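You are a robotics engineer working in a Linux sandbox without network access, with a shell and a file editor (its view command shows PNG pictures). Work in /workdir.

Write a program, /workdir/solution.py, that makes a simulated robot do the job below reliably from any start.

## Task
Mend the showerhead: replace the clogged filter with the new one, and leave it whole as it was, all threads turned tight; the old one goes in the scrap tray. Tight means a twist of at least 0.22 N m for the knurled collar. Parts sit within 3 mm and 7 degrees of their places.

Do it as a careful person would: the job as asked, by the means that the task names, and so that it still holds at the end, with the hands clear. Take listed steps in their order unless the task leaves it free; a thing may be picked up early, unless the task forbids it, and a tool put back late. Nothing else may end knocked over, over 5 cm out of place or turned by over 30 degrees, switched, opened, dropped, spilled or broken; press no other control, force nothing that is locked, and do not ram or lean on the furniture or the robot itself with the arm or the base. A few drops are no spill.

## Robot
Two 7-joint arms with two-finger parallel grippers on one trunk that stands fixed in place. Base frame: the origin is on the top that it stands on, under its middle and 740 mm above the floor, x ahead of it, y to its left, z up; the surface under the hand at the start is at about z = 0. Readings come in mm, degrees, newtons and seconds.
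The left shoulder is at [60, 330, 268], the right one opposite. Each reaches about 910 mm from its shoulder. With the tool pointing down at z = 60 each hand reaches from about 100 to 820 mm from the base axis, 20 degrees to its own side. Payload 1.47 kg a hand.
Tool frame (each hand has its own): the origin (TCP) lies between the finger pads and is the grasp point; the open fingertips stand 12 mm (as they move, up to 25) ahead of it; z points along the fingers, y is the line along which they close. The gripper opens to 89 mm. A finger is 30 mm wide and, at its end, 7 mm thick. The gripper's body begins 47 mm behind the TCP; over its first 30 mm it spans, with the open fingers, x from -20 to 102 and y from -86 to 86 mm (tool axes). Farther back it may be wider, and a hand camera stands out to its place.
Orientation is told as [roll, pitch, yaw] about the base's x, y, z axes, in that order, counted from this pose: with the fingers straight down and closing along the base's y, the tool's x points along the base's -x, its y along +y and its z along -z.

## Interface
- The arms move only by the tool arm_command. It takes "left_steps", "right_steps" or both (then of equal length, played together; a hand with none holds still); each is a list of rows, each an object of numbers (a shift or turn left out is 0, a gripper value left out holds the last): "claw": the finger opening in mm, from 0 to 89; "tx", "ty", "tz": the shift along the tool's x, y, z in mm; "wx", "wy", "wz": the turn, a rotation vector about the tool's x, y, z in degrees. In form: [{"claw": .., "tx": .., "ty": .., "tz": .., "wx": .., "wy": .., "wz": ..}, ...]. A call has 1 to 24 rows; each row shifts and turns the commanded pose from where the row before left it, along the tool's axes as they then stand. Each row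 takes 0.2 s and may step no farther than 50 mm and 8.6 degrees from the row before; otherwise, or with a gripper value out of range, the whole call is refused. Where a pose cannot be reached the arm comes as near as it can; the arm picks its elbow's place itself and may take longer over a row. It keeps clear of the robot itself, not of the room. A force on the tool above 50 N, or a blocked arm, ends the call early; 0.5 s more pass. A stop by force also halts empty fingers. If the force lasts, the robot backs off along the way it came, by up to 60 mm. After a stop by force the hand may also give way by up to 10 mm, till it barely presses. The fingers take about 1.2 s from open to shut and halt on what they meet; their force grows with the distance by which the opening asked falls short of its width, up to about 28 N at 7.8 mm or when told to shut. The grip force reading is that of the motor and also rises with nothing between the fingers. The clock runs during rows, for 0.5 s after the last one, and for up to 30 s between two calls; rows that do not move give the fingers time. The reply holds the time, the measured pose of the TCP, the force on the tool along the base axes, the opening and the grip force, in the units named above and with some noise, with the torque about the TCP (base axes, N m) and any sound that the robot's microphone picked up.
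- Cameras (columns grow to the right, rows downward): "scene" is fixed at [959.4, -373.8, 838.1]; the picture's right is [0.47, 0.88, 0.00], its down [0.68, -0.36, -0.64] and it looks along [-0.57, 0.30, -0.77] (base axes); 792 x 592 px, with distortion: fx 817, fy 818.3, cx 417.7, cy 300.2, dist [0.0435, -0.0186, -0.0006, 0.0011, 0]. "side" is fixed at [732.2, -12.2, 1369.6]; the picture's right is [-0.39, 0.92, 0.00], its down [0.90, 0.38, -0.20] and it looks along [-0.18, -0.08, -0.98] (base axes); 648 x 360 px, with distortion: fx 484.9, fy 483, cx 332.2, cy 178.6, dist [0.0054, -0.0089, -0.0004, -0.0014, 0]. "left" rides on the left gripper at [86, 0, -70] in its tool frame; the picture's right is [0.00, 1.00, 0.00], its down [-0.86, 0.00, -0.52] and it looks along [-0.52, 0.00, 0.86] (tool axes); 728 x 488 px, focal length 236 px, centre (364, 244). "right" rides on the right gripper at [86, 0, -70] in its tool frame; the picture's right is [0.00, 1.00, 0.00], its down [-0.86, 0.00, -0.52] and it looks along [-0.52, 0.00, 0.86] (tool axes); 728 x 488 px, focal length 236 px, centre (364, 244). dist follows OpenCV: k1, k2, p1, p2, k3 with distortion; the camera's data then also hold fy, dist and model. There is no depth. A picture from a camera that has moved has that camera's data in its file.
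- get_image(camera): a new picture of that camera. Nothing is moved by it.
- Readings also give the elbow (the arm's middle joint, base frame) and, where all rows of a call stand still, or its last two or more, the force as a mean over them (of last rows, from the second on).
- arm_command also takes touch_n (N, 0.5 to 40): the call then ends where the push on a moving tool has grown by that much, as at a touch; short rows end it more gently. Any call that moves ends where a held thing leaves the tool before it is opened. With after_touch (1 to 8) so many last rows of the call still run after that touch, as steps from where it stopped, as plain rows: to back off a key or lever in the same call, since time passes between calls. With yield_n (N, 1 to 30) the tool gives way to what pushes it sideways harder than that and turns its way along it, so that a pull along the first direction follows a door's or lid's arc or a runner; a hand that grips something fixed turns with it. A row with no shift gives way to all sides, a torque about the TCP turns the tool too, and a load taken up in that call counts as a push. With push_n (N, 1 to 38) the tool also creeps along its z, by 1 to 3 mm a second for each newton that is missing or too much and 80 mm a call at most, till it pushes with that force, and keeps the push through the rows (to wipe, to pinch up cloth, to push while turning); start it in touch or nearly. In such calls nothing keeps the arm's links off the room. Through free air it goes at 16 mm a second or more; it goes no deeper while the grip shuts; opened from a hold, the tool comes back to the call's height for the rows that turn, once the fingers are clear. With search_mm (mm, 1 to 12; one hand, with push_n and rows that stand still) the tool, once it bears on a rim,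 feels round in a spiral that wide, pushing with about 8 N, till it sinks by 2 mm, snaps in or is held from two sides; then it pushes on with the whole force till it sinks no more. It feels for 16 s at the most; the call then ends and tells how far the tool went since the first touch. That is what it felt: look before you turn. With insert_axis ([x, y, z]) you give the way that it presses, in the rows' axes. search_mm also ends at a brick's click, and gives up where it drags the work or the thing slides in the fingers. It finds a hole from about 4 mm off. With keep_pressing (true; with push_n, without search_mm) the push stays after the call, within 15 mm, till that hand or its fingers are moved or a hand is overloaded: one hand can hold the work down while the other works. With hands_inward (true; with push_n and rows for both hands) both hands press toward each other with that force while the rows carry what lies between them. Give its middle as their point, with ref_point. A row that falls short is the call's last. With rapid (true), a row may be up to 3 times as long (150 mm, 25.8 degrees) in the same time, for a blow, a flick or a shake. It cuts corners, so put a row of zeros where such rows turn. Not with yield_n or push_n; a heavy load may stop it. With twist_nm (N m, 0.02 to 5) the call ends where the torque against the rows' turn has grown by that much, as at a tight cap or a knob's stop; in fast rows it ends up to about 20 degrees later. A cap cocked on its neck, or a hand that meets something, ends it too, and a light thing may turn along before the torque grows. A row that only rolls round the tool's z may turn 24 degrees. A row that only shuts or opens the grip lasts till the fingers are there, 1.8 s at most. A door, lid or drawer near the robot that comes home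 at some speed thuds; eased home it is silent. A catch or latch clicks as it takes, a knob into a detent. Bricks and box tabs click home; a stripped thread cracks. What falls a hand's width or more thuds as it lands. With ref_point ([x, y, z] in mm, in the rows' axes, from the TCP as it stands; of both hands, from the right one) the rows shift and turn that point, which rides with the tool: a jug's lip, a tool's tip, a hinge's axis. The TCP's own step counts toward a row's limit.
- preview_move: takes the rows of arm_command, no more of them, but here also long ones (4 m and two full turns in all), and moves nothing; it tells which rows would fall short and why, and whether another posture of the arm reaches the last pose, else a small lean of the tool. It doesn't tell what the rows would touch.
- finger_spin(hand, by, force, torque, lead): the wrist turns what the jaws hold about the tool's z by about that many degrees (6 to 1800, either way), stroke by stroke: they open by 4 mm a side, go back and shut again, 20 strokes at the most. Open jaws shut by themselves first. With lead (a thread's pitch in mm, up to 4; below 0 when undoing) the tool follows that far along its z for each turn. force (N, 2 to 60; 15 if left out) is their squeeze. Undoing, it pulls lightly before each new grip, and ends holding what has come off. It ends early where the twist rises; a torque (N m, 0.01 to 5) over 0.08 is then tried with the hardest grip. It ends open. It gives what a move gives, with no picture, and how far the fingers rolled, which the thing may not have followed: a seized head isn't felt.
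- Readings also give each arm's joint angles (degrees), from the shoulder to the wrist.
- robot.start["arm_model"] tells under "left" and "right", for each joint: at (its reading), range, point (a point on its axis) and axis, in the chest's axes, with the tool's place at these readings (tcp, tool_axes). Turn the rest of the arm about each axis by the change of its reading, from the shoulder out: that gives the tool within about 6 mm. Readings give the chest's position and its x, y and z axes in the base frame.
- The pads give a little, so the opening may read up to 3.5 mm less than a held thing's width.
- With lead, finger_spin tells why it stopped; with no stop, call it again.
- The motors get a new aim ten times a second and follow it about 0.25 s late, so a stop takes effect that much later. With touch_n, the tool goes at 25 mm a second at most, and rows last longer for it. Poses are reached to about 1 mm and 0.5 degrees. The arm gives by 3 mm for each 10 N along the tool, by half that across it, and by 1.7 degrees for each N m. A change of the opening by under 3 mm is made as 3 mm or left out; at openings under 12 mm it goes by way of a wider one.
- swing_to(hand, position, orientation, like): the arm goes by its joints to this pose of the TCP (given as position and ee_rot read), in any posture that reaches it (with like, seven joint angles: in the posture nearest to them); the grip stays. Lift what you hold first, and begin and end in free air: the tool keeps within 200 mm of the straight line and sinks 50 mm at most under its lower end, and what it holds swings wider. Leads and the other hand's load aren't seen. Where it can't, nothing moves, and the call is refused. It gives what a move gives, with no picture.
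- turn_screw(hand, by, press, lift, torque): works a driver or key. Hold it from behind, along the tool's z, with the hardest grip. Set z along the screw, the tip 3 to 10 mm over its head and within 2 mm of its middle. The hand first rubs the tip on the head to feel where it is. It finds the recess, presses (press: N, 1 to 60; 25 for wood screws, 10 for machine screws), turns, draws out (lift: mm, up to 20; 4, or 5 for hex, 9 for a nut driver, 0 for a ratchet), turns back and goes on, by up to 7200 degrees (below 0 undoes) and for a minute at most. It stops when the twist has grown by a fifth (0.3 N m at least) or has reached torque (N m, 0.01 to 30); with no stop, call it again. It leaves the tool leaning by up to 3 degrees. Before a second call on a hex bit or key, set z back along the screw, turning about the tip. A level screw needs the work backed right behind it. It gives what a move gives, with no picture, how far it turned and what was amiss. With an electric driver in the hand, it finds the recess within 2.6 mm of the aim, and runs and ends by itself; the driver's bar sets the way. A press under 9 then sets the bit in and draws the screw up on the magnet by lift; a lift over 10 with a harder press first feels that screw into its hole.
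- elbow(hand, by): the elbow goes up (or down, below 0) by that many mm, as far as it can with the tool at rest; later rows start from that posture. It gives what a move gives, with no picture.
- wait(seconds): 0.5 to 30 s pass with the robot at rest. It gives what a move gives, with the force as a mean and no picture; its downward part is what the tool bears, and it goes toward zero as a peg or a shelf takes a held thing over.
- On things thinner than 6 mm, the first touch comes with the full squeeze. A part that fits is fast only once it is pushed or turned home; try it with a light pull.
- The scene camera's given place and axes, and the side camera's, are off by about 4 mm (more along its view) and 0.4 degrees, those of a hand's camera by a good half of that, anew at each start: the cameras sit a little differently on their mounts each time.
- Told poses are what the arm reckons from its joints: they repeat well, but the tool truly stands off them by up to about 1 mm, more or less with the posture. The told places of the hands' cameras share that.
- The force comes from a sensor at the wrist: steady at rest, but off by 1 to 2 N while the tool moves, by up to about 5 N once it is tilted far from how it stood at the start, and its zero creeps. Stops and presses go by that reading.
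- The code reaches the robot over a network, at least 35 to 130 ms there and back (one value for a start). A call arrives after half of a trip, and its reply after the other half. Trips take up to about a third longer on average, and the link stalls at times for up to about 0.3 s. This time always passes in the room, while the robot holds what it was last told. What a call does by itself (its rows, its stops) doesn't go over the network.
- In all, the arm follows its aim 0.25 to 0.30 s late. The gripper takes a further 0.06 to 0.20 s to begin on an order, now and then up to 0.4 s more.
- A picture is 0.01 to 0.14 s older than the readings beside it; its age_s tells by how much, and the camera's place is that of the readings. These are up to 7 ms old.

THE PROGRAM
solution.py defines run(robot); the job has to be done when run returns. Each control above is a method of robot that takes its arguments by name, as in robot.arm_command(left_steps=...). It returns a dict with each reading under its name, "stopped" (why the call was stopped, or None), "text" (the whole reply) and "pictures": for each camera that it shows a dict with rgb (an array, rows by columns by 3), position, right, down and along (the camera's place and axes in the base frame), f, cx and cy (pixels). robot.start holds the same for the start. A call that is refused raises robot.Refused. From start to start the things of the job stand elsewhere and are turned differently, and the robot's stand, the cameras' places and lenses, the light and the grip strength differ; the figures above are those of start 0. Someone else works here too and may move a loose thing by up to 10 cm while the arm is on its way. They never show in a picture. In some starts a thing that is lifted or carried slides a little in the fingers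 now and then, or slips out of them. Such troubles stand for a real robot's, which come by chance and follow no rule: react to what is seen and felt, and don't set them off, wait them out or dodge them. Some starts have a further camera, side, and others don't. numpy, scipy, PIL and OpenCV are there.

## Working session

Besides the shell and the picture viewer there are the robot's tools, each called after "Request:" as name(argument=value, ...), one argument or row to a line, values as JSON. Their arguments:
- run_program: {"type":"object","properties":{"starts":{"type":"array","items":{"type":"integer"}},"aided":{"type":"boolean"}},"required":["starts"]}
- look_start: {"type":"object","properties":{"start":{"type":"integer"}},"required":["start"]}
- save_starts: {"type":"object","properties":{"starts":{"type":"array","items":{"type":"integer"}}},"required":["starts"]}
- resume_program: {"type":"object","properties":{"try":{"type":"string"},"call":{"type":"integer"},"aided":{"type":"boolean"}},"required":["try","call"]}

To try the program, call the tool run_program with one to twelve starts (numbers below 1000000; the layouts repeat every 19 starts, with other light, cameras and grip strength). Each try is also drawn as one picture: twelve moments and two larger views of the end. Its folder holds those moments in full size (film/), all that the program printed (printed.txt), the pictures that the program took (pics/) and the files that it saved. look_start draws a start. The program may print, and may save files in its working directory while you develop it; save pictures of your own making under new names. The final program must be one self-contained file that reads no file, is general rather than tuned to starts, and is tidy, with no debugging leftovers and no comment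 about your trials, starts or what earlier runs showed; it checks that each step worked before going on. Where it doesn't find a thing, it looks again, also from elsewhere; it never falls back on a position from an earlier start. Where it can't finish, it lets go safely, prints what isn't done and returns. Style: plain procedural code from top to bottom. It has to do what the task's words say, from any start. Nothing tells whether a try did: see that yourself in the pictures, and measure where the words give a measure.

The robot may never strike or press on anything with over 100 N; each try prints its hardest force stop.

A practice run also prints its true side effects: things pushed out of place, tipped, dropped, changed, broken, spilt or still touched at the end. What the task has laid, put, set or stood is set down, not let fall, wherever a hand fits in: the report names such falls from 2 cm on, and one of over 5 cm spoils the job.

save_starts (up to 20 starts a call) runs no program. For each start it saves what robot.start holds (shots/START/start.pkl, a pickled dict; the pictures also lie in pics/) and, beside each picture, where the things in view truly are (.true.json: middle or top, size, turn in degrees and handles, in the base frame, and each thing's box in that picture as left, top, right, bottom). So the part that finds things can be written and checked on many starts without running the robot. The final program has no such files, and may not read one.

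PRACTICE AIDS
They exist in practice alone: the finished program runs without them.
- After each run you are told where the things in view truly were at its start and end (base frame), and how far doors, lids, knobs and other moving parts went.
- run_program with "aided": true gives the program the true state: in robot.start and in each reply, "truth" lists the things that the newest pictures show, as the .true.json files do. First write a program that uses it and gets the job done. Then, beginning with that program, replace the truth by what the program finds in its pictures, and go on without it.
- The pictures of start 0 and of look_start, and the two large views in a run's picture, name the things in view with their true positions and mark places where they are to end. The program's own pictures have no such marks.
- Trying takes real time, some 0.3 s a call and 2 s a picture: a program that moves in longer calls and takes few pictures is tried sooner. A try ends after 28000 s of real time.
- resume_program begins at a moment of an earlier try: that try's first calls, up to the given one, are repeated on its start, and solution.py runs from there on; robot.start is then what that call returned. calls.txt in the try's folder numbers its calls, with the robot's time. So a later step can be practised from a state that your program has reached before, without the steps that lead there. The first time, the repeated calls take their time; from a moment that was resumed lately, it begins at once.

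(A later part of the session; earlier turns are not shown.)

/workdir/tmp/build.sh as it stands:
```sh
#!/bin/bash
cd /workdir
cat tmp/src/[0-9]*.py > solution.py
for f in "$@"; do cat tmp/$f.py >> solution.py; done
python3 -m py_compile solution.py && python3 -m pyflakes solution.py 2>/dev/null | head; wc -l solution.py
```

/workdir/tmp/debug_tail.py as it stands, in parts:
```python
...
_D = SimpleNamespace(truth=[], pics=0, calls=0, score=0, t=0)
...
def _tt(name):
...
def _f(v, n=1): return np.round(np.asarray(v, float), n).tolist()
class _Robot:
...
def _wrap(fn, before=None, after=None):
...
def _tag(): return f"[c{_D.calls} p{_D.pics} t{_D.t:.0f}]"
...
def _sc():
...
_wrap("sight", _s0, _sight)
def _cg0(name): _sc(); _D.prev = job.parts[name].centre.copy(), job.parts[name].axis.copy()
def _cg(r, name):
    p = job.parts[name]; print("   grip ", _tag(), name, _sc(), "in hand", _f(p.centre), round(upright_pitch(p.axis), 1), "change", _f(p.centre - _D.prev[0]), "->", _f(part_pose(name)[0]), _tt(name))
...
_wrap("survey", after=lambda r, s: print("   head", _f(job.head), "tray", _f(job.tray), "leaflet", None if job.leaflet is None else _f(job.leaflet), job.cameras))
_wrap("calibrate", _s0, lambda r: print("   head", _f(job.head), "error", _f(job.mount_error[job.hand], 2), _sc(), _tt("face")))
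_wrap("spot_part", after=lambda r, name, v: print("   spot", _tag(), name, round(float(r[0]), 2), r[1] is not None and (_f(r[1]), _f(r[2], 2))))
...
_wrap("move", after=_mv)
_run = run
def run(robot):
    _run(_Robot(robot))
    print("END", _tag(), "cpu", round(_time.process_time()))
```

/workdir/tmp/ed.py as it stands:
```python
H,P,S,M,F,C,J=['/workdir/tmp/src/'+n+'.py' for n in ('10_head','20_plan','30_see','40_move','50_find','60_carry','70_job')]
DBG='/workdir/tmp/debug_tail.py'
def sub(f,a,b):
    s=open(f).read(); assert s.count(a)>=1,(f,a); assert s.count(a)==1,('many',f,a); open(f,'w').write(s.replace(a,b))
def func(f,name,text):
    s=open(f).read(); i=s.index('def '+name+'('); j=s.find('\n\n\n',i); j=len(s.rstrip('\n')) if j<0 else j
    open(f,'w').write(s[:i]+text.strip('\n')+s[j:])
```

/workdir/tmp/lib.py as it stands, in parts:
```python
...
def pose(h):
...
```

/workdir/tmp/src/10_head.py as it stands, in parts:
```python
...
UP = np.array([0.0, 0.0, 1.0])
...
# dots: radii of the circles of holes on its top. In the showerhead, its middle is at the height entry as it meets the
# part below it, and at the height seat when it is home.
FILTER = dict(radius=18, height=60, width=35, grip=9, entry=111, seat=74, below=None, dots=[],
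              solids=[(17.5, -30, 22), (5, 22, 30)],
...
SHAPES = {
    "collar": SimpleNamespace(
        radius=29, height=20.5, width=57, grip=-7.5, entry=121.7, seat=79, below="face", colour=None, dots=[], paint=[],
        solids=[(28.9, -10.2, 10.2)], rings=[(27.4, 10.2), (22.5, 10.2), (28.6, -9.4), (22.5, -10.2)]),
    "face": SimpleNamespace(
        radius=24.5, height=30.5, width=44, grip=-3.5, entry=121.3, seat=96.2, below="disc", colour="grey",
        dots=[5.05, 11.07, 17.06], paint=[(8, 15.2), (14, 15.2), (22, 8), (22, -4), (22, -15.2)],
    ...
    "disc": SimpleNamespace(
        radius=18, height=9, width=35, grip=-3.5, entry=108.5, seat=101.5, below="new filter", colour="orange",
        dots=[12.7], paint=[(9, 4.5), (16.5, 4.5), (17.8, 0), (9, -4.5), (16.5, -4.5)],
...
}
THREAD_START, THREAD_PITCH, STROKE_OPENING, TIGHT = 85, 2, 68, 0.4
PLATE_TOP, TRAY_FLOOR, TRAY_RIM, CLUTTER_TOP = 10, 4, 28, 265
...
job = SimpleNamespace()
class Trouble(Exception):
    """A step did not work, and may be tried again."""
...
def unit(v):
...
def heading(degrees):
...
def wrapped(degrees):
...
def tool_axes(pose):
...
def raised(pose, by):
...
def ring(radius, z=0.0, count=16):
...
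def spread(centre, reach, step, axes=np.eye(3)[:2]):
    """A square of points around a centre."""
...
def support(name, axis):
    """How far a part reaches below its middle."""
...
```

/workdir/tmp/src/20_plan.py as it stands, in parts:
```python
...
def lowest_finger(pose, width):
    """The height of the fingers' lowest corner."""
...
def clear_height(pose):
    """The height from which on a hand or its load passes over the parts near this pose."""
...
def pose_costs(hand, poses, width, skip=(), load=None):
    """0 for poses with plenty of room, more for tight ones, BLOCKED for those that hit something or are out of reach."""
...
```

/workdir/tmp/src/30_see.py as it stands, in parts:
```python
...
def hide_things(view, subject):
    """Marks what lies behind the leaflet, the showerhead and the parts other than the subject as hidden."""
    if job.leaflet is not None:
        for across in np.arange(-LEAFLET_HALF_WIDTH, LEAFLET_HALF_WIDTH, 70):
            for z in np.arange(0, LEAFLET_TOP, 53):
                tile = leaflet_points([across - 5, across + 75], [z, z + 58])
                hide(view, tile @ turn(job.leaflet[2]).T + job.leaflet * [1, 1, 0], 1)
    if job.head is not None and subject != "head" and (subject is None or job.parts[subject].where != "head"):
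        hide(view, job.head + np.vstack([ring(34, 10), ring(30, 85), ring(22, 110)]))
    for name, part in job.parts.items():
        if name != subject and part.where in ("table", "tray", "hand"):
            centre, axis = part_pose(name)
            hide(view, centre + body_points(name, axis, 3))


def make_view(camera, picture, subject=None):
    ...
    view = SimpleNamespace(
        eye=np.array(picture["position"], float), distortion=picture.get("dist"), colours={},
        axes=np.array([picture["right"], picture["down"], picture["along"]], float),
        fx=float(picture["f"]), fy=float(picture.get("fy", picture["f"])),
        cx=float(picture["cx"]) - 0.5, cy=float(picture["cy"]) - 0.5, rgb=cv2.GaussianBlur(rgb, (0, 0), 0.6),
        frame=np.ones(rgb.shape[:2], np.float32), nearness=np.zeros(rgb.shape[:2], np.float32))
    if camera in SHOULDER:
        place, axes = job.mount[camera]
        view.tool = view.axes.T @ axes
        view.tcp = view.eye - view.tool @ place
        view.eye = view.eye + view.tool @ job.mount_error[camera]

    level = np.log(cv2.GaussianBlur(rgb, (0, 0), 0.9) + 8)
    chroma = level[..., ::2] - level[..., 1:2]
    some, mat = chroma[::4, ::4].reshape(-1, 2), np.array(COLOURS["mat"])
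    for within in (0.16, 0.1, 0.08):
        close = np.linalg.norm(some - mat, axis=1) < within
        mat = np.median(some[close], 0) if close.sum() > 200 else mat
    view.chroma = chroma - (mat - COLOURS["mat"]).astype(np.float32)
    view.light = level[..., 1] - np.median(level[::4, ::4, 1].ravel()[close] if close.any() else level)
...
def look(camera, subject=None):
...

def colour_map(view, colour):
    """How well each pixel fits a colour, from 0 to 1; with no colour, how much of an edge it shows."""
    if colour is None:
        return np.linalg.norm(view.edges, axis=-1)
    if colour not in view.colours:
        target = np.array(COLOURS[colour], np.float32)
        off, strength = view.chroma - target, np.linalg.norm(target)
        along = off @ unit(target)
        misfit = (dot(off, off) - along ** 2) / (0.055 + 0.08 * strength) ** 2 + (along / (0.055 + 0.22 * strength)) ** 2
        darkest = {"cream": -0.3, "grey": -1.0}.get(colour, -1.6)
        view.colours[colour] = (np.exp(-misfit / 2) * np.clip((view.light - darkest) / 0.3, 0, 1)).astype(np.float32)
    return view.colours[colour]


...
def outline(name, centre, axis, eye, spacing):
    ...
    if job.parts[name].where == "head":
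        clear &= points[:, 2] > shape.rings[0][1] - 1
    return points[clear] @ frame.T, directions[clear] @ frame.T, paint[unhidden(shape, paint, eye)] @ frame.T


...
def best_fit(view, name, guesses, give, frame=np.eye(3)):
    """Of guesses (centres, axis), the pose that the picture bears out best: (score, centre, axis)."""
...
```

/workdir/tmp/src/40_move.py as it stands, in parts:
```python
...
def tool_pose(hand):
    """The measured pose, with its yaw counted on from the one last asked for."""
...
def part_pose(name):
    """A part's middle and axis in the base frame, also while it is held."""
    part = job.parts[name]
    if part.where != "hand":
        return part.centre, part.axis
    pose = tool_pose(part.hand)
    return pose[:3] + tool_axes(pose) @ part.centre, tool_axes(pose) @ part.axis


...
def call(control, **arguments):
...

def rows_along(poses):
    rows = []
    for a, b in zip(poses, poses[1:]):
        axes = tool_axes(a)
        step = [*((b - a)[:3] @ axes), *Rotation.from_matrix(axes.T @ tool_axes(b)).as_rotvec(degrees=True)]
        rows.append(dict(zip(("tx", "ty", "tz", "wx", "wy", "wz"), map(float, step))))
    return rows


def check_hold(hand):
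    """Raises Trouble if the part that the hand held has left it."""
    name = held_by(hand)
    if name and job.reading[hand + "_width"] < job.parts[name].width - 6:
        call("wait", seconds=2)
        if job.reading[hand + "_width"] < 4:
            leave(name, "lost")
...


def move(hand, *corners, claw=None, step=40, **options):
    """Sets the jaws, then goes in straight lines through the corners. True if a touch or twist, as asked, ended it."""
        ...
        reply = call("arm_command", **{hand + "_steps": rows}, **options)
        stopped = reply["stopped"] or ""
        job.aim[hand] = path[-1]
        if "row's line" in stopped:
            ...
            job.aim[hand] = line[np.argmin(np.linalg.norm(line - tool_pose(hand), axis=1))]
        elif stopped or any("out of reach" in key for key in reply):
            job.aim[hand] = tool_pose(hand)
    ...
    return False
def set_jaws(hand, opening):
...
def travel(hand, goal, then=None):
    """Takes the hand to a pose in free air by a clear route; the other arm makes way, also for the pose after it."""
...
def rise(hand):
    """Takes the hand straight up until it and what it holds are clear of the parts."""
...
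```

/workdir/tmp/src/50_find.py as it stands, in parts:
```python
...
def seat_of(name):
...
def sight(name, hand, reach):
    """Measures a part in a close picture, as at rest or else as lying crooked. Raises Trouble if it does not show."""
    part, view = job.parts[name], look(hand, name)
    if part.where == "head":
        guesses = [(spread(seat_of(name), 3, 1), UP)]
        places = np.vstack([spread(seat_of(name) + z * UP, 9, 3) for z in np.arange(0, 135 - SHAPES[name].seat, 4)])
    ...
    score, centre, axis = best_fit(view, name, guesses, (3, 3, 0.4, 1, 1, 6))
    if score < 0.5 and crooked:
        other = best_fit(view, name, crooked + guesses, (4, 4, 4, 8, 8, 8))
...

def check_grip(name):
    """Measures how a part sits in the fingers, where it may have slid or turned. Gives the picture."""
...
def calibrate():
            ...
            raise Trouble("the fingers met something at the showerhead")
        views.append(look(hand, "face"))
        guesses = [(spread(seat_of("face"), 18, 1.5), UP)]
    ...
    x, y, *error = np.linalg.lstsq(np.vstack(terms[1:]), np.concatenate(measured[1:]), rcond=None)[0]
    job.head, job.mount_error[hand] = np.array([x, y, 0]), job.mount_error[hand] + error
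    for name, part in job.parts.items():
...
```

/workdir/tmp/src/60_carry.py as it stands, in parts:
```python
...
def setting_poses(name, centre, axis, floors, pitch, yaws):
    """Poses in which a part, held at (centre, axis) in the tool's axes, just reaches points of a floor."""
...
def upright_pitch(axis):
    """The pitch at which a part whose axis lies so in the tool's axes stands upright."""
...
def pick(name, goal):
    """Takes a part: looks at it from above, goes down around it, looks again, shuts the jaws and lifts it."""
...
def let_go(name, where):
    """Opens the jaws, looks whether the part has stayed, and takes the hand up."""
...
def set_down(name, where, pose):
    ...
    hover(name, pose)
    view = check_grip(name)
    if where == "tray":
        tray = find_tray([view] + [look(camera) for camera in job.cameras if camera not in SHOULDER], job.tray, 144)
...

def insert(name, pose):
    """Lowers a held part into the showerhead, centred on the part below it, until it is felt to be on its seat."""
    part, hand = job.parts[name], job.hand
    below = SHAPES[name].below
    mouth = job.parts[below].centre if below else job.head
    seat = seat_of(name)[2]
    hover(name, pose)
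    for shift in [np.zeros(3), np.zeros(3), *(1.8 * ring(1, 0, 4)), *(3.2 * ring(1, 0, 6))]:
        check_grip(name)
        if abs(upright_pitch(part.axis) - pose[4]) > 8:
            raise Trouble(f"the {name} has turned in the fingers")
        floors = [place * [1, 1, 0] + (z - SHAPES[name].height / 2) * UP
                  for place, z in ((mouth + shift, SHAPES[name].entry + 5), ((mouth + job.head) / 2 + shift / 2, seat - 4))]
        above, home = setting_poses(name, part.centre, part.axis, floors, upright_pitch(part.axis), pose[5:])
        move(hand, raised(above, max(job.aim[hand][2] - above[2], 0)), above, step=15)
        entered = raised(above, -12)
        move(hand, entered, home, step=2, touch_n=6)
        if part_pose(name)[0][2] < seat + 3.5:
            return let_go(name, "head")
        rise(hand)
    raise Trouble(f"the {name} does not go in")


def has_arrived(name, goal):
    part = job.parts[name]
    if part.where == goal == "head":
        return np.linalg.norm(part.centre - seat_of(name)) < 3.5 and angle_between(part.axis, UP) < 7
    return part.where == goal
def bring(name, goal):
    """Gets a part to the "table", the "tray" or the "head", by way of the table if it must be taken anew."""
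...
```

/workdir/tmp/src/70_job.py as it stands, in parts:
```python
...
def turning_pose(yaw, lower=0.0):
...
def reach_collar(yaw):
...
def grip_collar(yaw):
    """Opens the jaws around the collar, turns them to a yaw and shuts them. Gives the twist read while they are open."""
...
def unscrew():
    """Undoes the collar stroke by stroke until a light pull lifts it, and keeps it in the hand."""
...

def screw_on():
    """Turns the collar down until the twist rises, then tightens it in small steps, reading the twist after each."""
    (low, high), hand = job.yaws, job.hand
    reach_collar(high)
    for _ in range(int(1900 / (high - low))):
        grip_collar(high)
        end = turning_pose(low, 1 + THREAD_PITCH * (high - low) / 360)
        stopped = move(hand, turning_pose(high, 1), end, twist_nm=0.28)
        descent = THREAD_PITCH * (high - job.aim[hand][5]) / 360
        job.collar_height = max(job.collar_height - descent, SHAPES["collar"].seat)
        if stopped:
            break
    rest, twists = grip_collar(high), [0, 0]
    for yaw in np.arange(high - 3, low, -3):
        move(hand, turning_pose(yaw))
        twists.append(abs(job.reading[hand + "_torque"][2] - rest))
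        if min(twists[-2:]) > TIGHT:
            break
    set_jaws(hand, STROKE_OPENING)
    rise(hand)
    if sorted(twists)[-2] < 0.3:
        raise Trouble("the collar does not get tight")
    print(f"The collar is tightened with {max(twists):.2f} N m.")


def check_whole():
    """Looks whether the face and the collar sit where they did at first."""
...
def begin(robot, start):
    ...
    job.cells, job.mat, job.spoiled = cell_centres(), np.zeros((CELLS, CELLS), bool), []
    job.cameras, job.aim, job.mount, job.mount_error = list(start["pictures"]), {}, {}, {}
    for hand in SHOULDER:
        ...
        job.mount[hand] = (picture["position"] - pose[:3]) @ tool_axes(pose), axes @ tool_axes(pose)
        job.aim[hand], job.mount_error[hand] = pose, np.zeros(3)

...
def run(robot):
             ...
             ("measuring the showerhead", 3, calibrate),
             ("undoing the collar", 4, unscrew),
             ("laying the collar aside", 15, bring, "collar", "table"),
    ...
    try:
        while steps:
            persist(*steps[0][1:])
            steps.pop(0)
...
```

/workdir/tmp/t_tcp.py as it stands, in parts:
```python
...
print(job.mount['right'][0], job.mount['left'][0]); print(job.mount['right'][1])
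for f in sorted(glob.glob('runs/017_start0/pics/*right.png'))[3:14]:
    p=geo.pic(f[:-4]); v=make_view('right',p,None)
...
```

```bash
cd /workdir; grep -v "^   travel" runs/017_start0/printed.txt | cut -c1-235 | tail -n +150; echo; grep -v "^   travel" runs/017_start2/printed.txt | cut -c1-235 | tail -n 60
```

```text
      move [c368 p93 t696] False [399.5, -74.5, 93.1, -0.1, -0.1, -290.0] goal [398.6, -75.4, 91.9, 0.0, 0.0, 70.0] F [2.8, 5.5, 0.7] T [-0.14, -0.07, 0.0] w 55.9 
      move [c371 p93 t707] False [399.6, -74.1, 94.2, -0.2, -0.3, -289.7] goal [398.6, -75.4, 91.3, 0.0, 0.0, 70.0] F [0.8, 4.0, 1.0] T [-0.03, -0.06, -0.02] w 55.9 
      move [c374 p93 t717] False [399.3, -74.3, 94.1, -0.2, -0.3, -289.7] goal [398.6, -75.4, 91.3, 0.0, 0.0, 70.0] F [1.8, 5.8, 0.5] T [0.12, -0.23, 0.0] w 55.9 
      move [c377 p93 t728] False [399.6, -74.2, 94.7, -0.1, -0.2, -289.8] goal [398.6, -75.4, 91.3, 0.0, 0.0, 70.0] F [3.2, 5.7, 0.5] T [0.03, -0.29, -0.03] w 55.9 
      move [c380 p93 t739] False [399.5, -74.2, 95.2, 0.0, -0.3, -290.1] goal [398.6, -75.4, 91.3, 0.0, 0.0, 70.0] F [3.3, 5.5, 0.5] T [-0.01, -0.04, -0.04] w 55.9 
      move [c383 p93 t749] False [399.3, -74.4, 95.9, 0.0, -0.3, -289.9] goal [398.6, -75.4, 91.3, 0.0, 0.0, 70.0] F [1.8, 5.0, 0.4] T [-0.13, -0.15, 0.01] w 55.9 
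      move [c386 p93 t760] False [399.6, -74.1, 96.6, 0.0, -0.2, -289.8] goal [398.6, -75.4, 91.3, 0.0, 0.0, 70.0] F [1.8, 3.6, 0.7] T [0.1, 0.09, -0.03] w 55.9 
Trouble: the right arm was held up: stopped in row 4 (right hand): the torque grew by the amount asked; the commanded pose is now the measured one.
      move [c395 p93 t777] False [398.6, -76.0, 92.8, 0.1, 0.1, -169.7] goal [398.6, -75.4, 92.9, 0.0, 0.0, 190.0] F [-1.1, 0.3, 0.6] T [-0.07, -0.16, -0.04] w 67.1 
Trouble: the right arm was held up: stopped in row 4 (right hand): the torque grew by the amount asked; the commanded pose is now the measured one.
      move [c404 p93 t790] False [398.4, -75.7, 92.0, 0.0, 0.0, -169.6] goal [398.6, -75.4, 92.9, 0.0, 0.0, 190.0] F [-1.2, 0.5, 0.5] T [-0.08, -0.17, -0.03] w 67.1 
Trouble: the right arm was held up: stopped in row 5 (right hand): the torque grew by the amount asked; the commanded pose is now the measured one.
Stopped, as the right arm was held up: stopped in row 5 (right hand): the torque grew by the amount asked; the commanded pose is now the measured one. Not done: tightening the collar; checking the showerhead.
== [c407 p93 t795] get_clear [] cpu 133
END [c411 p93 t803] cpu 134

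      move [c180 p46 t338] False [598.5, -8.2, 25.9, 0.0, -0.1, -240.0] goal [598.1, -8.3, 25.3, 0.0, 0.0, -239.9] F [-0.5, 0.0, -0.1] T [0.0, -0.09, 0.0] w 54.3 
   sight [c181 p47 t338] disc right [0.95] table [597.6, -8.3, 4.5] [0.0, -0.0, 1.0] TRUE [598.0, -7.0, 5.0] tilt 0 yaw 1.0
   grip  [c186 p48 t347] disc [0.87, 0.88] in hand [-6.0, -0.4, 25.5] 7.2 change [-5.6, -0.4, 4.1] -> [496.7, -70.2, 128.5] TRUE [499.0, -74.0, 133.0] tilt 0 yaw 1.0
      move [c188 p48 t352] True [500.5, -78.0, 130.6, 0.0, 7.0, -240.0] goal [500.4, -78.6, 123.5, 0.0, 7.2, -240.0] F [-0.5, -0.4, 0.5] T [0.04, -0.05, 0.02] w 36.1 [499.5, -75.4, 104.6]
   sight [c190 p49 t353] disc right [0.56] head [500.6, -77.8, 101.5] [-0.0, 0.0, 1.0] TRUE [502.0, -80.0, 106.0] tilt 18 yaw 3.0
== [c191 p49 t354] bring ['face', 'head'] cpu 69
   sight [c195 p50 t359] face right [0.91] table [571.9, -172.1, 15.2] [-0.0, 0.0, 1.0] TRUE [572.0, -172.0, 15.0] tilt 0 yaw 4.0
      move [c197 p50 t364] False [571.9, -171.4, 34.9, 0.1, -0.2, -240.2] goal [571.9, -172.1, 35.1, 0.0, 0.0, -240.1] F [-0.2, 0.2, -0.1] T [-0.03, -0.04, 0.01] w 62.7 
   sight [c198 p51 t364] face right [0.81] table [571.7, -172.1, 15.2] [-0.0, 0.0, 1.0] TRUE [572.0, -172.0, 15.0] tilt 0 yaw 4.0
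   grip  [c203 p52 t372] face [0.68, 0.78] in hand [-8.7, -0.3, 26.0] 5.9 change [-9.3, -0.3, 6.3] -> [494.6, -66.9, 136.7] TRUE [499.0, -75.0, 143.0] tilt 0 yaw 4.0
      move [c205 p52 t377] True [504.4, -82.4, 148.9, 0.2, 6.0, -240.2] goal [502.7, -82.2, 118.9, 0.0, 5.9, -240.2] F [-0.5, -0.3, 0.8] T [0.04, -0.04, 0.01] w 43.7 [501.6, -77.1, 122.1]
   grip  [c207 p53 t378] face [0.83, 0.83] in hand [-8.2, -0.5, 25.3] 5.9 change [0.5, -0.2, -0.7] -> [500.8, -77.9, 143.7] TRUE [505.0, -84.0, 151.0] tilt 6 yaw 4.0
      move [c209 p53 t384] True [503.3, -82.0, 134.1, 0.1, 5.8, -240.1] goal [502.4, -81.9, 118.2, 0.0, 5.9, -240.2] F [-0.2, -0.2, -0.5] T [0.03, -0.04, 0.01] w 43.7 [500.9, -76.9, 108.1]
   grip  [c211 p54 t385] face [0.8, 0.82] in hand [-8.3, -0.4, 25.0] 5.8 change [-0.1, 0.0, -0.3] -> [500.6, -77.4, 143.7] TRUE [505.0, -84.0, 150.0] tilt 3 yaw 4.0
      move [c213 p54 t391] True [504.7, -82.1, 132.8, 0.1, 5.8, -240.1] goal [503.4, -81.9, 117.9, 0.0, 5.8, -240.2] F [-0.3, -0.2, 0.1] T [0.03, -0.05, 0.01] w 43.7 [502.2, -77.0, 107.1]
   grip  [c215 p55 t393] face [0.8, 0.79] in hand [-4.3, -0.5, 23.4] 5.8 change [4.0, -0.1, -1.6] -> [503.6, -80.4, 145.5] TRUE [506.0, -83.0, 150.0] tilt 1 yaw 5.0
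      move [c217 p55 t399] True [501.6, -77.1, 132.1, 0.0, 5.8, -240.1] goal [500.5, -77.8, 115.9, 0.0, 5.8, -240.2] F [0.0, 0.0, -0.5] T [-0.01, -0.02, 0.01] w 43.7 [501.1, -75.2, 108.3]
   grip  [c219 p56 t400] face [0.69, 0.77] in hand [-7.0, -0.5, 23.6] 15.0 change [-2.7, 0.0, 0.1] -> [499.1, -73.5, 142.5] TRUE [503.0, -79.0, 148.0] tilt 3 yaw 6.0
Trouble: the face has turned in the fingers.
   grip  [c223 p57 t405] face [0.87, 0.87] in hand [-7.0, -0.5, 23.6] 15.0 change [-0.0, 0.0, 0.0] -> [499.7, -75.4, 143.0] TRUE [502.0, -80.0, 149.0] tilt 6 yaw 5.0
      move [c225 p57 t411] True [500.9, -77.3, 132.1, 0.0, 14.7, -240.3] goal [499.9, -77.6, 116.8, 0.0, 15.0, -240.2] F [-0.5, -0.3, -0.4] T [0.04, -0.08, 0.03] w 44.0 [500.9, -76.4, 107.5]
   grip  [c227 p58 t413] face [0.8, 0.81] in hand [-4.8, -0.7, 20.2] 19.7 change [2.2, -0.2, -3.4] -> [500.7, -78.2, 147.4] TRUE [503.0, -82.0, 149.0] tilt 3 yaw 6.0
      move [c229 p58 t418] True [499.2, -75.7, 132.8, -0.2, 19.5, -240.3] goal [498.3, -75.2, 112.8, 0.0, 19.7, -240.2] F [-0.3, -0.1, -0.7] T [0.0, -0.06, 0.02] w 44.0 [500.9, -77.2, 112.1]
   grip  [c231 p59 t420] face [0.82, 0.82] in hand [-3.0, -0.8, 20.0] 19.7 change [1.9, -0.1, -0.2] -> [501.3, -79.4, 144.2] TRUE [502.0, -81.0, 146.0] tilt 3 yaw 7.0
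      move [c233 p59 t425] True [499.8, -73.7, 130.7, -0.1, 19.7, -240.3] goal [498.2, -73.8, 112.0, 0.0, 19.7, -240.2] F [-0.5, -0.2, 0.6] T [0.03, -0.05, 0.02] w 44.0 [502.5, -76.7, 110.9]
   grip  [c235 p60 t426] face [0.8, 0.82] in hand [-5.5, -0.4, 20.9] 25.2 change [-2.5, 0.5, 0.9] -> [500.4, -75.9, 141.5] TRUE [502.0, -79.0, 145.0] tilt 1 yaw 8.0
Trouble: the face has turned in the fingers.
   grip  [c239 p61 t431] face [0.83, 0.83] in hand [-5.9, -0.4, 21.6] 25.2 change [-0.4, -0.0, 0.7] -> [499.4, -75.4, 142.7] TRUE [501.0, -78.0, 147.0] tilt 6 yaw 8.0
      move [c241 p61 t436] True [498.7, -73.8, 131.7, -0.1, 25.2, -240.3] goal [497.7, -73.7, 114.2, 0.0, 25.2, -240.2] F [-0.2, -0.2, -0.2] T [0.03, -0.04, 0.03] w 44.0 [501.0, -76.9, 109.7]
   grip  [c243 p62 t438] face [0.83, 0.82] in hand [-2.4, -0.9, 18.6] 25.2 change [3.5, -0.5, -2.9] -> [502.0, -78.7, 147.1] TRUE [502.0, -80.0, 147.0] tilt 3 yaw 9.0
      move [c245 p62 t443] True [496.4, -72.5, 129.7, -0.4, 25.1, -240.5] goal [496.4, -72.2, 110.0, 0.0, 25.2, -240.2] F [0.0, -0.4, 0.0] T [0.07, 0.0, 0.02] w 43.7 [500.1, -77.0, 111.8]
   grip  [c247 p63 t444] face [0.8, 0.81] in hand [-2.0, -0.4, 17.9] 25.2 change [0.5, 0.5, -0.7] -> [500.1, -77.5, 144.7] TRUE [500.0, -78.0, 145.0] tilt 3 yaw 10.0
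      move [c249 p63 t452] True [497.8, -71.0, 114.3, 0.0, 25.4, -240.3] goal [497.6, -71.9, 109.2, 0.0, 25.2, -240.2] F [-0.5, -0.1, 1.0] T [-0.03, -0.07, 0.01] w 43.7 [501.1, -76.0, 97.2]
   sight [c251 p64 t453] face right [0.8] head [500.3, -77.5, 96.2] [-0.0, -0.0, 1.0] TRUE [501.0, -77.0, 96.0] tilt 0 yaw 10.0
== [c252 p64 t455] bring ['collar', 'head'] cpu 92
   sight [c256 p65 t460] collar right [0.72] table [403.8, -173.1, 10.2] [0.0, -0.0, 1.0] TRUE [404.0, -172.0, 10.0] tilt 0 yaw 121.0
      move [c258 p65 t466] False [403.4, -173.4, 24.6, 0.1, 0.0, -180.1] goal [403.8, -173.1, 24.1, 0.0, 0.0, -180.0] F [-0.6, 0.0, -0.3] T [0.0, -0.1, 0.0] w 75.6 
   sight [c259 p66 t466] collar right [0.79] table [403.7, -173.0, 10.4] [0.0, 0.0, 1.0] TRUE [404.0, -172.0, 10.0] tilt 0 yaw 121.0
   grip  [c264 p67 t474] collar [0.67, 0.67] in hand [-0.2, -0.6, 14.6] 0.2 change [-0.5, -0.6, 0.3] -> [497.9, -75.4, 137.0] TRUE [498.0, -76.0, 137.0] tilt 0 yaw 121.0
      move [c266 p67 t482] True [499.9, -75.6, 100.5, -0.1, 0.3, -180.1] goal [500.0, -77.2, 95.5, 0.0, 0.2, -180.1] F [-0.6, 1.0, -0.8] T [0.01, -0.07, -0.01] w 58.0 [499.7, -75.0, 85.9]
   sight [c268 p68 t483] collar right [0.38, 0.46] head [496.5, -75.4, 85.0] [0.0, 0.0, 1.0] TRUE [500.0, -75.0, 85.0] tilt 0 yaw 120.0
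== [c269 p68 t485] screw_on [] cpu 97
      move [c273 p68 t492] False [499.0, -75.2, 99.6, 0.1, 0.1, -180.0] goal [499.3, -75.7, 98.9, 0.0, 0.0, 180.0] F [-0.6, 0.1, -0.4] T [-0.01, -0.11, 0.0] w 68.0 
      move [c276 p68 t498] False [499.3, -75.1, 99.1, 0.2, 0.3, -300.3] goal [499.3, -75.7, 97.3, 0.0, 0.0, 60.0] F [-1.7, -0.4, 3.0] T [-0.02, -0.14, 0.05] w 58.0 
      move [c279 p68 t508] False [499.0, -75.4, 96.5, 0.2, 0.2, -300.0] goal [499.3, -75.7, 94.6, 0.0, 0.0, 60.0] F [-0.4, 0.4, 0.8] T [-0.03, -0.11, 0.0] w 58.0 
      move [c282 p68 t518] False [499.4, -75.2, 93.7, 0.3, 0.1, -299.9] goal [499.3, -75.7, 91.9, 0.0, 0.0, 60.0] F [-0.7, 0.6, 0.1] T [-0.01, -0.11, 0.01] w 58.0 
      move [c285 p68 t528] False [499.2, -75.3, 94.7, 0.1, 0.3, -300.2] goal [499.3, -75.7, 91.3, 0.0, 0.0, 60.0] F [-1.8, -0.7, 2.8] T [-0.02, -0.1, 0.04] w 58.0 
      move [c288 p68 t538] False [499.2, -75.7, 94.7, 0.2, 0.0, -300.1] goal [499.3, -75.7, 91.3, 0.0, 0.0, 60.0] F [-0.5, 0.1, 0.2] T [0.01, -0.11, 0.01] w 58.0 
      move [c291 p68 t548] False [499.1, -75.6, 96.0, 0.3, 0.2, -300.2] goal [499.3, -75.7, 91.3, 0.0, 0.0, 60.0] F [-2.9, -2.1, 3.7] T [0.0, -0.11, 0.03] w 58.0 
      move [c294 p68 t558] False [499.2, -75.2, 95.9, 0.1, 0.0, -300.0] goal [499.3, -75.7, 91.3, 0.0, 0.0, 60.0] F [-0.8, 1.4, 0.2] T [-0.09, -0.32, 0.03] w 58.0 
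      move [c297 p68 t568] False [499.3, -75.4, 96.7, 0.0, -0.1, -300.2] goal [499.3, -75.7, 91.3, 0.0, 0.0, 60.0] F [-1.4, -0.2, 2.9] T [0.07, -0.09, 0.03] w 58.0 
      move [c300 p68 t578] False [498.9, -75.6, 96.6, 0.0, 0.0, -299.8] goal [499.3, -75.7, 91.3, 0.0, 0.0, 60.0] F [-0.9, 0.4, 0.2] T [-0.15, -0.18, 0.01] w 58.0 
Trouble: the right arm was held up: stopped in row 5 (right hand): the torque grew by the amount asked; the commanded pose is now the measured one.
      move [c309 p68 t596] False [499.5, -75.4, 92.5, 0.1, -0.2, -179.7] goal [499.3, -75.7, 92.9, 0.0, 0.0, 180.0] F [-0.4, 0.1, -0.4] T [-0.03, -0.07, 0.01] w 67.2 
Trouble: the right arm was held up: stopped in row 4 (right hand): the torque grew by the amount asked; the commanded pose is now the measured one.
      move [c318 p68 t609] False [499.2, -75.5, 92.4, 0.1, -0.1, -179.7] goal [499.3, -75.7, 92.9, 0.0, 0.0, 180.0] F [-0.6, 0.2, -0.3] T [-0.04, -0.1, 0.0] w 68.3 
Trouble: the right arm was held up: stopped in row 4 (right hand): the torque grew by the amount asked; the commanded pose is now the measured one.
Stopped, as the right arm was held up: stopped in row 4 (right hand): the torque grew by the amount asked; the commanded pose is now the measured one. Not done: tightening the collar; checking the showerhead.
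== [c321 p68 t613] get_clear [] cpu 99
END [c325 p68 t620] cpu 99
```

```bash
cd /workdir; cat > tmp/exp_round.py <<'EOF'

def run(robot):
    r = robot.start
    print(r["right_position"], r["right_ee_rot"])
    for key, v in (("tz", 0.04), ("tz", 0.14), ("tz", 0.26), ("tz", 0.06), ("wz", 0.04), ("wz", 0.14), ("wz", 0.26), ("wy", 0.04), ("wy", 0.06)):
        p0, r0 = np.array(r["right_position"]), np.array(r["right_ee_rot"])
        for i in range(3):
            r = robot.arm_command(right_steps=[{key: v}] * 24)
        print(key, v, ((r["right_position"] - p0) / 72).round(3), ((r["right_ee_rot"] - r0) / 72).round(3))
    for v in (0.04, 0.14):
        p0 = np.array(r["right_position"])
        for i in range(4):
            r = robot.arm_command(right_steps=[{"tz": v, "wz": 4 * (-1) ** i}] * 24)
        print("roll+tz", v, ((r["right_position"] - p0) / 96).round(3))
EOF
tmp/build.sh exp_round
```

```text
1487 solution.py
```

Request:
run_program(
  starts=[2],
  aided=true,
)

```text
start 2: the program ran to its end; ended at 191 s after 35 calls; force stops 0; side effects: none; picture: runs/020_start2/film.png
truly, at the start (base frame, mm): new filter middle [378.0, -42.0, 30.0], turned 43.0 degrees; spray face middle [500.0, -75.0, 96.0], turned 0.0 degrees; knurled collar middle [500.0, -75.0, 79.0], turned 0.0 degrees; scrap tray top [705.0, -99.0, 4.0], turned 22.0 degrees; leaflet middle [508.0, 167.0, 133.0], turned 7.0 degrees
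truly, at the end (base frame, mm): new filter middle [378.0, -42.0, 30.0], turned 43.0 degrees; spray face middle [500.0, -75.0, 96.0], turned 0.0 degrees; knurled collar middle [500.0, -75.0, 79.0], turned 0.0 degrees; scrap tray top [705.0, -99.0, 4.0], turned 22.0 degrees; leaflet middle [508.0, 167.0, 133.0], turned 7.0 degrees
[379.4, -264.4, 320.9] [-0.2, 0.0, -0.1]
tz 0.04 [0.001 0.003 0.   ] [0.    0.    0.001]
tz 0.14 [-0.001 -0.001 -0.1  ] [ 0.001  0.    -0.001]
tz 0.26 [ 0.004  0.004 -0.304] [-0.001  0.     0.   ]
tz 0.06 [ 0.001  0.001 -0.097] [0.001 0.    0.   ]
wz 0.04 [ 0.     0.    -0.003] [-0.001  0.    -0.042]
wz 0.14 [-0.003 -0.003  0.   ] [-0.001 -0.001 -0.139]
wz 0.26 [ 0.    -0.008  0.001] [ 0.    -0.001 -0.258]
wy 0.04 [-0.004  0.    -0.001] [0.001 0.042 0.   ]
wy 0.06 [0.    0.001 0.011] [0.004 0.057 0.   ]
roll+tz 0.04 [ 0.003  0.005 -0.003]
roll+tz 0.14 [-0.009  0.005 -0.101]
```

```bash
cd /workdir; cat > tmp/e1.py <<'EOF'
exec(open('/workdir/tmp/ed.py').read())
func(M,'rows_along','''
def rows_along(poses):
    """Rows from pose to pose. Shifts count in tenths of a millimetre, so each row makes up for the one before it."""
    rows, place = [], poses[0][:3]
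    for a, b in zip(poses, poses[1:]):
        axes = tool_axes(a)
        shift = np.round((b[:3] - place) @ axes, 1)
        place = place + axes @ shift
        step = [*shift, *Rotation.from_matrix(axes.T @ tool_axes(b)).as_rotvec(degrees=True)]
        rows.append(dict(zip(("tx", "ty", "tz", "wx", "wy", "wz"), map(float, step))))
    return rows
''')
sub(M,'''            check_hold(hand)
            raise Trouble(f"the {hand} arm was held up: {stopped or 'out of reach'}")
        check_hold(hand)
        if stopped:
''','''        check_hold(hand)
        if "was asked" in stopped or "amount asked" in stopped:
            return True
        if stopped or short:
            raise Trouble(f"the {hand} arm was held up: {stopped or 'out of reach'}")
@@''')
s=open(M).read().replace("@@            return True\n","")
s=s.replace('''        stopped = reply["stopped"] or ""
''','''        stopped, short = reply["stopped"] or "", any("out of reach" in key for key in reply)
''').replace('''elif stopped or any("out of reach" in key for key in reply):''','''elif stopped or short:''')
open(M,'w').write(s)
sub(S,'''        view.tool = view.axes.T @ axes
        view.tcp = view.eye - view.tool @ place
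        view.eye = view.eye + view.tool @ job.mount_error[camera]
''','''        view.tcp, view.tool = np.array(job.reading[camera + "_position"]), view.axes.T @ axes
        view.eye = view.tcp + view.tool @ place
''')
sub(J,"job.cameras, job.aim, job.mount, job.mount_error = list(start[\"pictures\"]), {}, {}, {}","job.cameras, job.aim, job.mount = list(start[\"pictures\"]), {}, {}")
sub(J,"job.aim[hand], job.mount_error[hand] = pose, np.zeros(3)","job.aim[hand] = pose")
sub(F,"job.head, job.mount_error[hand] = np.array([x, y, 0]), job.mount_error[hand] + error","job.head, job.mount[hand] = np.array([x, y, 0]), (job.mount[hand][0] + error, job.mount[hand][1])")
sub(DBG,'_f(job.mount_error[job.hand], 2)','_f(job.mount[job.hand][0], 2)')
EOF
python3 tmp/e1.py; sed -n '/^def move/,/^def set_jaws/p' tmp/src/40_move.py; cat tmp/geo.py | head -40; grep -n "grip  \|sight" runs/017_start0/printed.txt | cut -c1-60 | head -5; ls runs/017_start0/pics/*right.png | tr '\n' ' ' | sed 's#runs/017_start0/pics/##g'
```

```text
def move(hand, *corners, claw=None, step=40, **options):
    """Sets the jaws, then goes in straight lines through the corners. True if a touch or twist, as asked, ended it."""
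    corners = np.array([job.aim[hand], *corners], float)
    corners[:, 5] = np.unwrap(corners[:, 5], period=360)
    poses = np.vstack([corners[0], between(corners, step, 8.2)])
    for first in range(0, len(poses) - 1, 23):
        path = poses[first:first + 24]
        rows = ([{"claw": float(claw)}] if claw and not first else []) + rows_along(path)
        reply = call("arm_command", **{hand + "_steps": rows}, **options)
        stopped, short = reply["stopped"] or "", any("out of reach" in key for key in reply)
        job.aim[hand] = path[-1]
        if "row's line" in stopped:
            line = np.vstack([path[0], between(path, 0.2, 0.2)])
            job.aim[hand] = line[np.argmin(np.linalg.norm(line - tool_pose(hand), axis=1))]
        elif stopped or short:
            job.aim[hand] = tool_pose(hand)
        check_hold(hand)
        if "was asked" in stopped or "amount asked" in stopped:
            return True
        if stopped or short:
            raise Trouble(f"the {hand} arm was held up: {stopped or 'out of reach'}")
    return False


def set_jaws(hand, opening):
import pickle,json,numpy as np,cv2
def proj(pic,P):
    P=np.asarray(P,float)-pic['position']
    z=P@pic['along']; x=P@pic['right']/z; y=P@pic['down']/z
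    if 'dist' in pic:
        k1,k2,p1,p2,k3=pic['dist']; r=x*x+y*y; g=1+k1*r+k2*r*r+k3*r**3
        x,y=x*g+2*p1*x*y+p2*(r+2*x*x),y*g+p1*(r+2*y*y)+2*p2*x*y
    return np.stack([pic['cx']+pic['f']*x,pic['cy']+pic.get('fy',pic['f'])*y],-1)
def load(s): return pickle.load(open(f'shots/{s}/start.pkl','rb'))
def line(im,pic,P,col,sc=1):
    cv2.polylines(im,[np.round((proj(pic,P)+.5)*sc-.5).astype(np.int32)],False,col,1,cv2.LINE_AA)
def circ(c,r):
    a=np.linspace(0,2*np.pi,40); return np.array(c)+r*np.stack([np.cos(a),np.sin(a),0*a],-1)
def box(im,pic,lo,hi,col,R=np.eye(3),p=np.zeros(3),sc=1):
    for a in range(3):
        for i in (0,1):
            for j in (0,1):
                A=np.zeros((2,3)); A[:,a]=lo[a],hi[a]; A[:,(a+1)%3]=(lo,hi)[i][(a+1)%3]; A[:,(a+2)%3]=(lo,hi)[j][(a+2)%3]
                line(im,pic,A@R.T+p,col,sc)
def ray(pic,u,v):
    x=(u-pic['cx'])/pic['f'];y=(v-pic['cy'])/pic.get('fy',pic['f'])
    r=x*x+y*y
    if 'dist' in pic: g=1+pic['dist'][0]*r+pic['dist'][1]*r*r; x/=g;y/=g
    return np.array(pic['along'])+x*np.array(pic['right'])+y*np.array(pic['down'])
def hit(pic,u,v,ax,val):
    d=ray(pic,u,v);o=np.array(pic['position']);return o+d*(val-o[ax])/d[ax]
def pic(path):
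    d=json.load(open(path+'.json')); d['rgb']=cv2.imread(path+'.png')[:,:,::-1].copy(); return d
25:   grip  [c72 p14 t182] collar [0.79, 0.79] in hand [0.6,
27:   sight [c76 p15 t189] collar right [0.79] table [517.7,
30:   sight [c82 p16 t199] face right [0.78] head [396.4, -7
33:   grip  [c89 p17 t210] face [0.13, 0.21] in hand [-0.5, 
39:   sight [c99 p22 t228] disc right [0.95] head [397.2, -7
000_right.png 010_right.png 014_right.png 025_right.png 028_right.png 030_right.png 033_right.png 035_right.png 094_right.png 099_right.png 105_right.png 113_right.png 118_right.png 125_right.png 132_right.png 137_right.png 144_right.png 151_right.png 157_right.png 162_right.png 168_right.png 173_right.png 179_right.png 185_right.png 191_right.png 194_right.png 200_right.png 205_right.png 208_right.png 212_right.png 217_right.png 220_right.png 224_right.png 229_right.png 233_right.png 237_right.png 242_right.png 246_right.png 251_right.png 255_right.png 259_right.png 264_right.png 269_right.png 272_right.png 277_right.png 282_right.png 285_right.png 291_right.png 296_right.png 301_right.png 304_right.png 309_right.png 314_right.png 317_right.png 321_right.png 324_right.png 328_right.png 333_right.png 336_right.png 340_right.png 344_right.png 348_right.png 353_right.png 357_right.png 361_right.png 365_right.png 369_right.png 375_right.png 378_right.png 383_right.png 387_right.png 391_right.png 396_right.png 
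```

```bash
cd /workdir; df -h . | tail -1; cat > tmp/e2.py <<'EOF'
exec(open('/workdir/tmp/ed.py').read())
sub(H,'''THREAD_START, THREAD_PITCH''','''STACK = ("new filter", "disc", "face", "collar")
THREAD_START, THREAD_PITCH''')
sub(H,'''# part below it, and at the height seat when it is home.''','''# part below it, and at the height seat when it is home; there it shows from the height bare on.''')
sub(H,"entry=111, seat=74, below=None,","entry=111, seat=74, bare=9,")
sub(H,'''seat=79, below="face",''','''seat=79, bare=-11,''')
sub(H,'''seat=96.2, below="disc",''','''seat=96.2, bare=-4,''')
sub(H,'''seat=101.5, below="new filter",''','''seat=101.5, bare=-5,''')
sub(S,'''clear &= points[:, 2] > shape.rings[0][1] - 1''','''clear &= points[:, 2] > shape.bare''')
sub(S,'''        if name != subject and part.where in ("table", "tray", "hand"):
''','''        if name != subject and (part.where in ("table", "tray", "hand") or (subject, name, part.where) == ("collar", "face", "head")):
''')
sub(S,'''def colour_map(''','''def close_look(hand, subject):
    """A picture from a hand's camera, once the arm has come to rest."""
    call("wait", seconds=0.5)
    check_hold(hand)
    return look(hand, subject)


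def colour_map(''')
sub(F,'part, view = job.parts[name], look(hand, name)','part, view = job.parts[name], close_look(hand, name)')
sub(F,'guesses = [(spread(seat_of(name), 3, 1), UP)]','guesses = [(spread(seat_of(name), 3, 0.75), UP)]')
sub(F,'if score < 0.5 and crooked:','if crooked and score < (0.8 if part.where == "head" else 0.6):')
sub(F,'views.append(look(hand, "face"))','views.append(close_look(hand, "face"))')
func(F,'check_grip','''
def check_grip(name, view):
    """Measures how a part sits in the fingers, where it may have slid or turned. False if it does not show there."""
    part = job.parts[name]
    centre, axis, across = view.tcp + view.tool @ part.centre, view.tool @ part.axis, view.tool[:, 1]
    ray = unit(centre - view.eye)
    sideways = np.cross(ray, across)
    fits = [best_fit(view, name, [(spread(centre, 2, 0.5, [sideways, across]), axis)], (3, 3, 3, 0.1, 0.1, 0.1))]
    for reach, tilt in ((4, 8), (18, 48)):
        places = centre + np.outer(np.arange(-reach, reach + 0.1, 0.8), sideways)
        places = np.vstack([places + depth * ray for depth in np.linspace(-reach, reach, reach // 2 + 1)])
        turns = Rotation.from_rotvec(np.outer(np.arange(-tilt, tilt + 1, 4), across), degrees=True)
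        fits.append(best_fit(view, name, [(places, a) for a in turns.apply(axis)], (3, 2, 3, 0.1, 5, 0.1), view.tool))
    merits = [score - 0.03 * (i > 0) - min(0.008 * np.linalg.norm(middle - centre), 0.1)
              for i, (score, middle, _) in enumerate(fits)]
    score, centre, axis = fits[np.argmax(merits)]
    if score > 0.35:
        part.centre, part.axis = (centre - view.tcp) @ view.tool, unit(axis @ view.tool * [1, 0, 1])
    return score > 0.35
''')
func(C,'hover','''
def hover(name, pose, offsets=((0, 0),)):
    """Takes a held part to a clear height over a pose, at the first of some offsets (ahead, up) that has room."""
    part = job.parts[name]
    bottom = pose[2] + (tool_axes(pose) @ part.centre)[2] - support(name, tool_axes(pose) @ part.axis)
    above = raised(pose, clear_height(pose) - min(bottom, lowest_finger(pose, part.width)))
    poses = np.array([above + np.r_[ahead * heading(pose[5]) + up * UP, 0, 0, 0] for ahead, up in offsets])
    travel(part.hand, poses[np.argmin(pose_costs(part.hand, poses, part.width) + 3 * np.arange(len(poses)))], pose)
''')
sub(C,'''    view = check_grip(name)
''','''    view = close_look(hand, name)
    check_grip(name, view)
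''')
func(C,'insert','''
def insert(name, pose):
    """Lowers a held part into the showerhead, centred on the part below it, until it is felt to be on its seat."""
    part, hand, shape = job.parts[name], job.hand, SHAPES[name]
    below, seat = (None, *STACK)[STACK.index(name)], seat_of(name)[2]
    for shift in [np.zeros(3), np.zeros(3), *ring(1.5, 0, 4)]:
        hover(name, pose, ((45, 0), (25, 30), (0, 70)))
        if not check_grip(name, close_look(hand, name)):
            break
        if abs(upright_pitch(part.axis) - pose[4]) > 8:
            raise Trouble(f"the {name} has turned in the fingers")
        if below:
            sight(below, hand, 0)
            if not has_arrived(below, "head"):
                raise Trouble(f"the {below} does not sit in its place")
        mouth = job.parts[below].centre if below else job.head
        floors = [place * [1, 1, 0] + shift + (z - shape.height / 2) * UP
                  for place, z in ((mouth, shape.entry + 5), (job.head, seat - 4))]
        above, home = setting_poses(name, part.centre, part.axis, floors, upright_pitch(part.axis), pose[5:])
        move(hand, raised(above, max(job.aim[hand][2] - above[2], 0)), above, step=10)
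        move(hand, raised(above, -12), home, step=2, touch_n=5)
        if part_pose(name)[0][2] < seat + 2.5:
            return let_go(name, "head")
        rise(hand)
    bring(name, "table")
    raise Trouble(f"the {name} did not go in")
''')
sub(C,'''        if part.where != "hand":
            pick(name, goal)
''','''        if name == "collar" and (job.collar_height < THREAD_START or has_arrived(name, "head")):
            unscrew()
        elif part.where != "hand":
            pick(name, goal)
''')
func(J,'screw_on','''
def screw_on():
    """Turns the collar down until the twist rises, then tightens it in small steps, reading the twist after each."""
    (low, high), hand = job.yaws, job.hand
    reach_collar(high)
    for _ in range(int(1900 / (high - low))):
        grip_collar(high)
        end = turning_pose(low, 1 + THREAD_PITCH * (high - low) / 360)
        stopped = move(hand, turning_pose(high, 1), end, twist_nm=0.28)
        descent = THREAD_PITCH * wrapped(high - job.aim[hand][5]) / 360
        job.collar_height = max(job.collar_height - descent, SHAPES["collar"].seat)
        job.parts["collar"].centre = seat_of("collar")
        if stopped:
            break
    rest, twists = grip_collar(high), [0, 0]
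    for yaw in np.arange(high - 3, low, -3):
        move(hand, turning_pose(yaw))
        twists.append(abs(job.reading[hand + "_torque"][2] - rest))
        if min(twists[-2:]) > TIGHT:
            break
    set_jaws(hand, STROKE_OPENING)
    rise(hand)
    return sorted(twists)[-2]
''')
func(J,'check_whole','''
def collar_is_down():
    """Whether the collar has made all the turns of its thread, or else is seen where it sat at first."""
    seat = SHAPES["collar"].seat
    places = job.head + np.outer(np.arange(seat - 3, THREAD_START + 3, 0.5), UP)
    score, centre, _ = best_fit(close_look(job.hand, "collar"), "collar", [(places, UP)], (0.5, 0.5, 3, 1, 1, 1))
    return job.collar_height < seat + 1 or score > 0.35 and centre[2] < seat + 2


def put_together():
    """Puts the parts in from the bottom up, and tightens the collar. Those above a part that is amiss go aside first."""
    for i, name in enumerate(STACK):
        if not has_arrived(name, "head"):
            for upper in STACK[:i:-1]:
                if job.parts[upper].where in ("hand", "head"):
                    bring(upper, "table")
            bring(name, "head")
    twist = screw_on()
    if twist < 0.3 or not collar_is_down():
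        unscrew()
        raise Trouble("the collar did not get tight on its seat")
    print(f"The collar is tightened with {twist:.2f} N m.")
''')
s=open(J).read()
a=s.index('             ("undoing the collar"'); b=s.index('    try:\n        while steps')
s=s[:a]+'''             ("taking the collar off", 15, bring, "collar", "table"),
             ("taking the spray face off", 15, bring, "face", "table"),
             ("taking the diffuser disc off", 15, bring, "disc", "table"),
             ("putting the clogged filter in the scrap tray", 15, bring, "old filter", "tray"),
             ("putting the showerhead together with the new filter", 40, put_together)]
'''+s[b:]
open(J,'w').write(s)
# debug: cases
s=open(DBG).read()
s=s.replace('def _cg0(name):','def _cg0(name, view):').replace('def _cg(r, name):','def _cg(r, name, view):')
s=s.replace('_run = run','''import pickle as _pickle, copy as _copy
_D.cases = []
def _case(r, hand, subject):
    state = {k: _copy.deepcopy(getattr(job, k, None)) for k in ("parts", "head", "tray", "leaflet", "mount", "aim", "collar_height", "hand")}
    state["reading"] = {k: v for k, v in job.reading.items() if k.startswith(("left_", "right_"))}
    _D.cases.append(dict(pic=_D.pics, hand=hand, subject=subject, state=state, truth=_D.truth))
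_wrap("close_look", after=_case)
_wrap("collar_is_down", _s0, lambda r: print("   down", r, _sc(), job.collar_height, _D.last[1].round(1), _tt("collar"), _tt("face")))
_wrap("best_fit", after=lambda r, *a, **k: setattr(_D, "last", r))
_wrap("grip_collar", after=lambda r, yaw: print("      stroke", _tag(), _f(tool_pose(job.hand)), "aim", _f(job.aim[job.hand][:3]), "F", job.reading[job.hand + "_wrist_force"], "w", job.reading[job.hand + "_width"]) if getattr(_D, "strokes", 1) else 0)
_run = run''')
s=s.replace('''    _run(_Robot(robot))
''','''    try:
        _run(_Robot(robot))
    finally:
        _pickle.dump(_D.cases, open("cases.pkl", "wb"))
''')
open(DBG,'w').write(s)
EOF
python3 tmp/e2.py; tmp/build.sh debug_tail
```

```text
/dev/vda        252G  1.8G   80G   3% /
1578 solution.py
```

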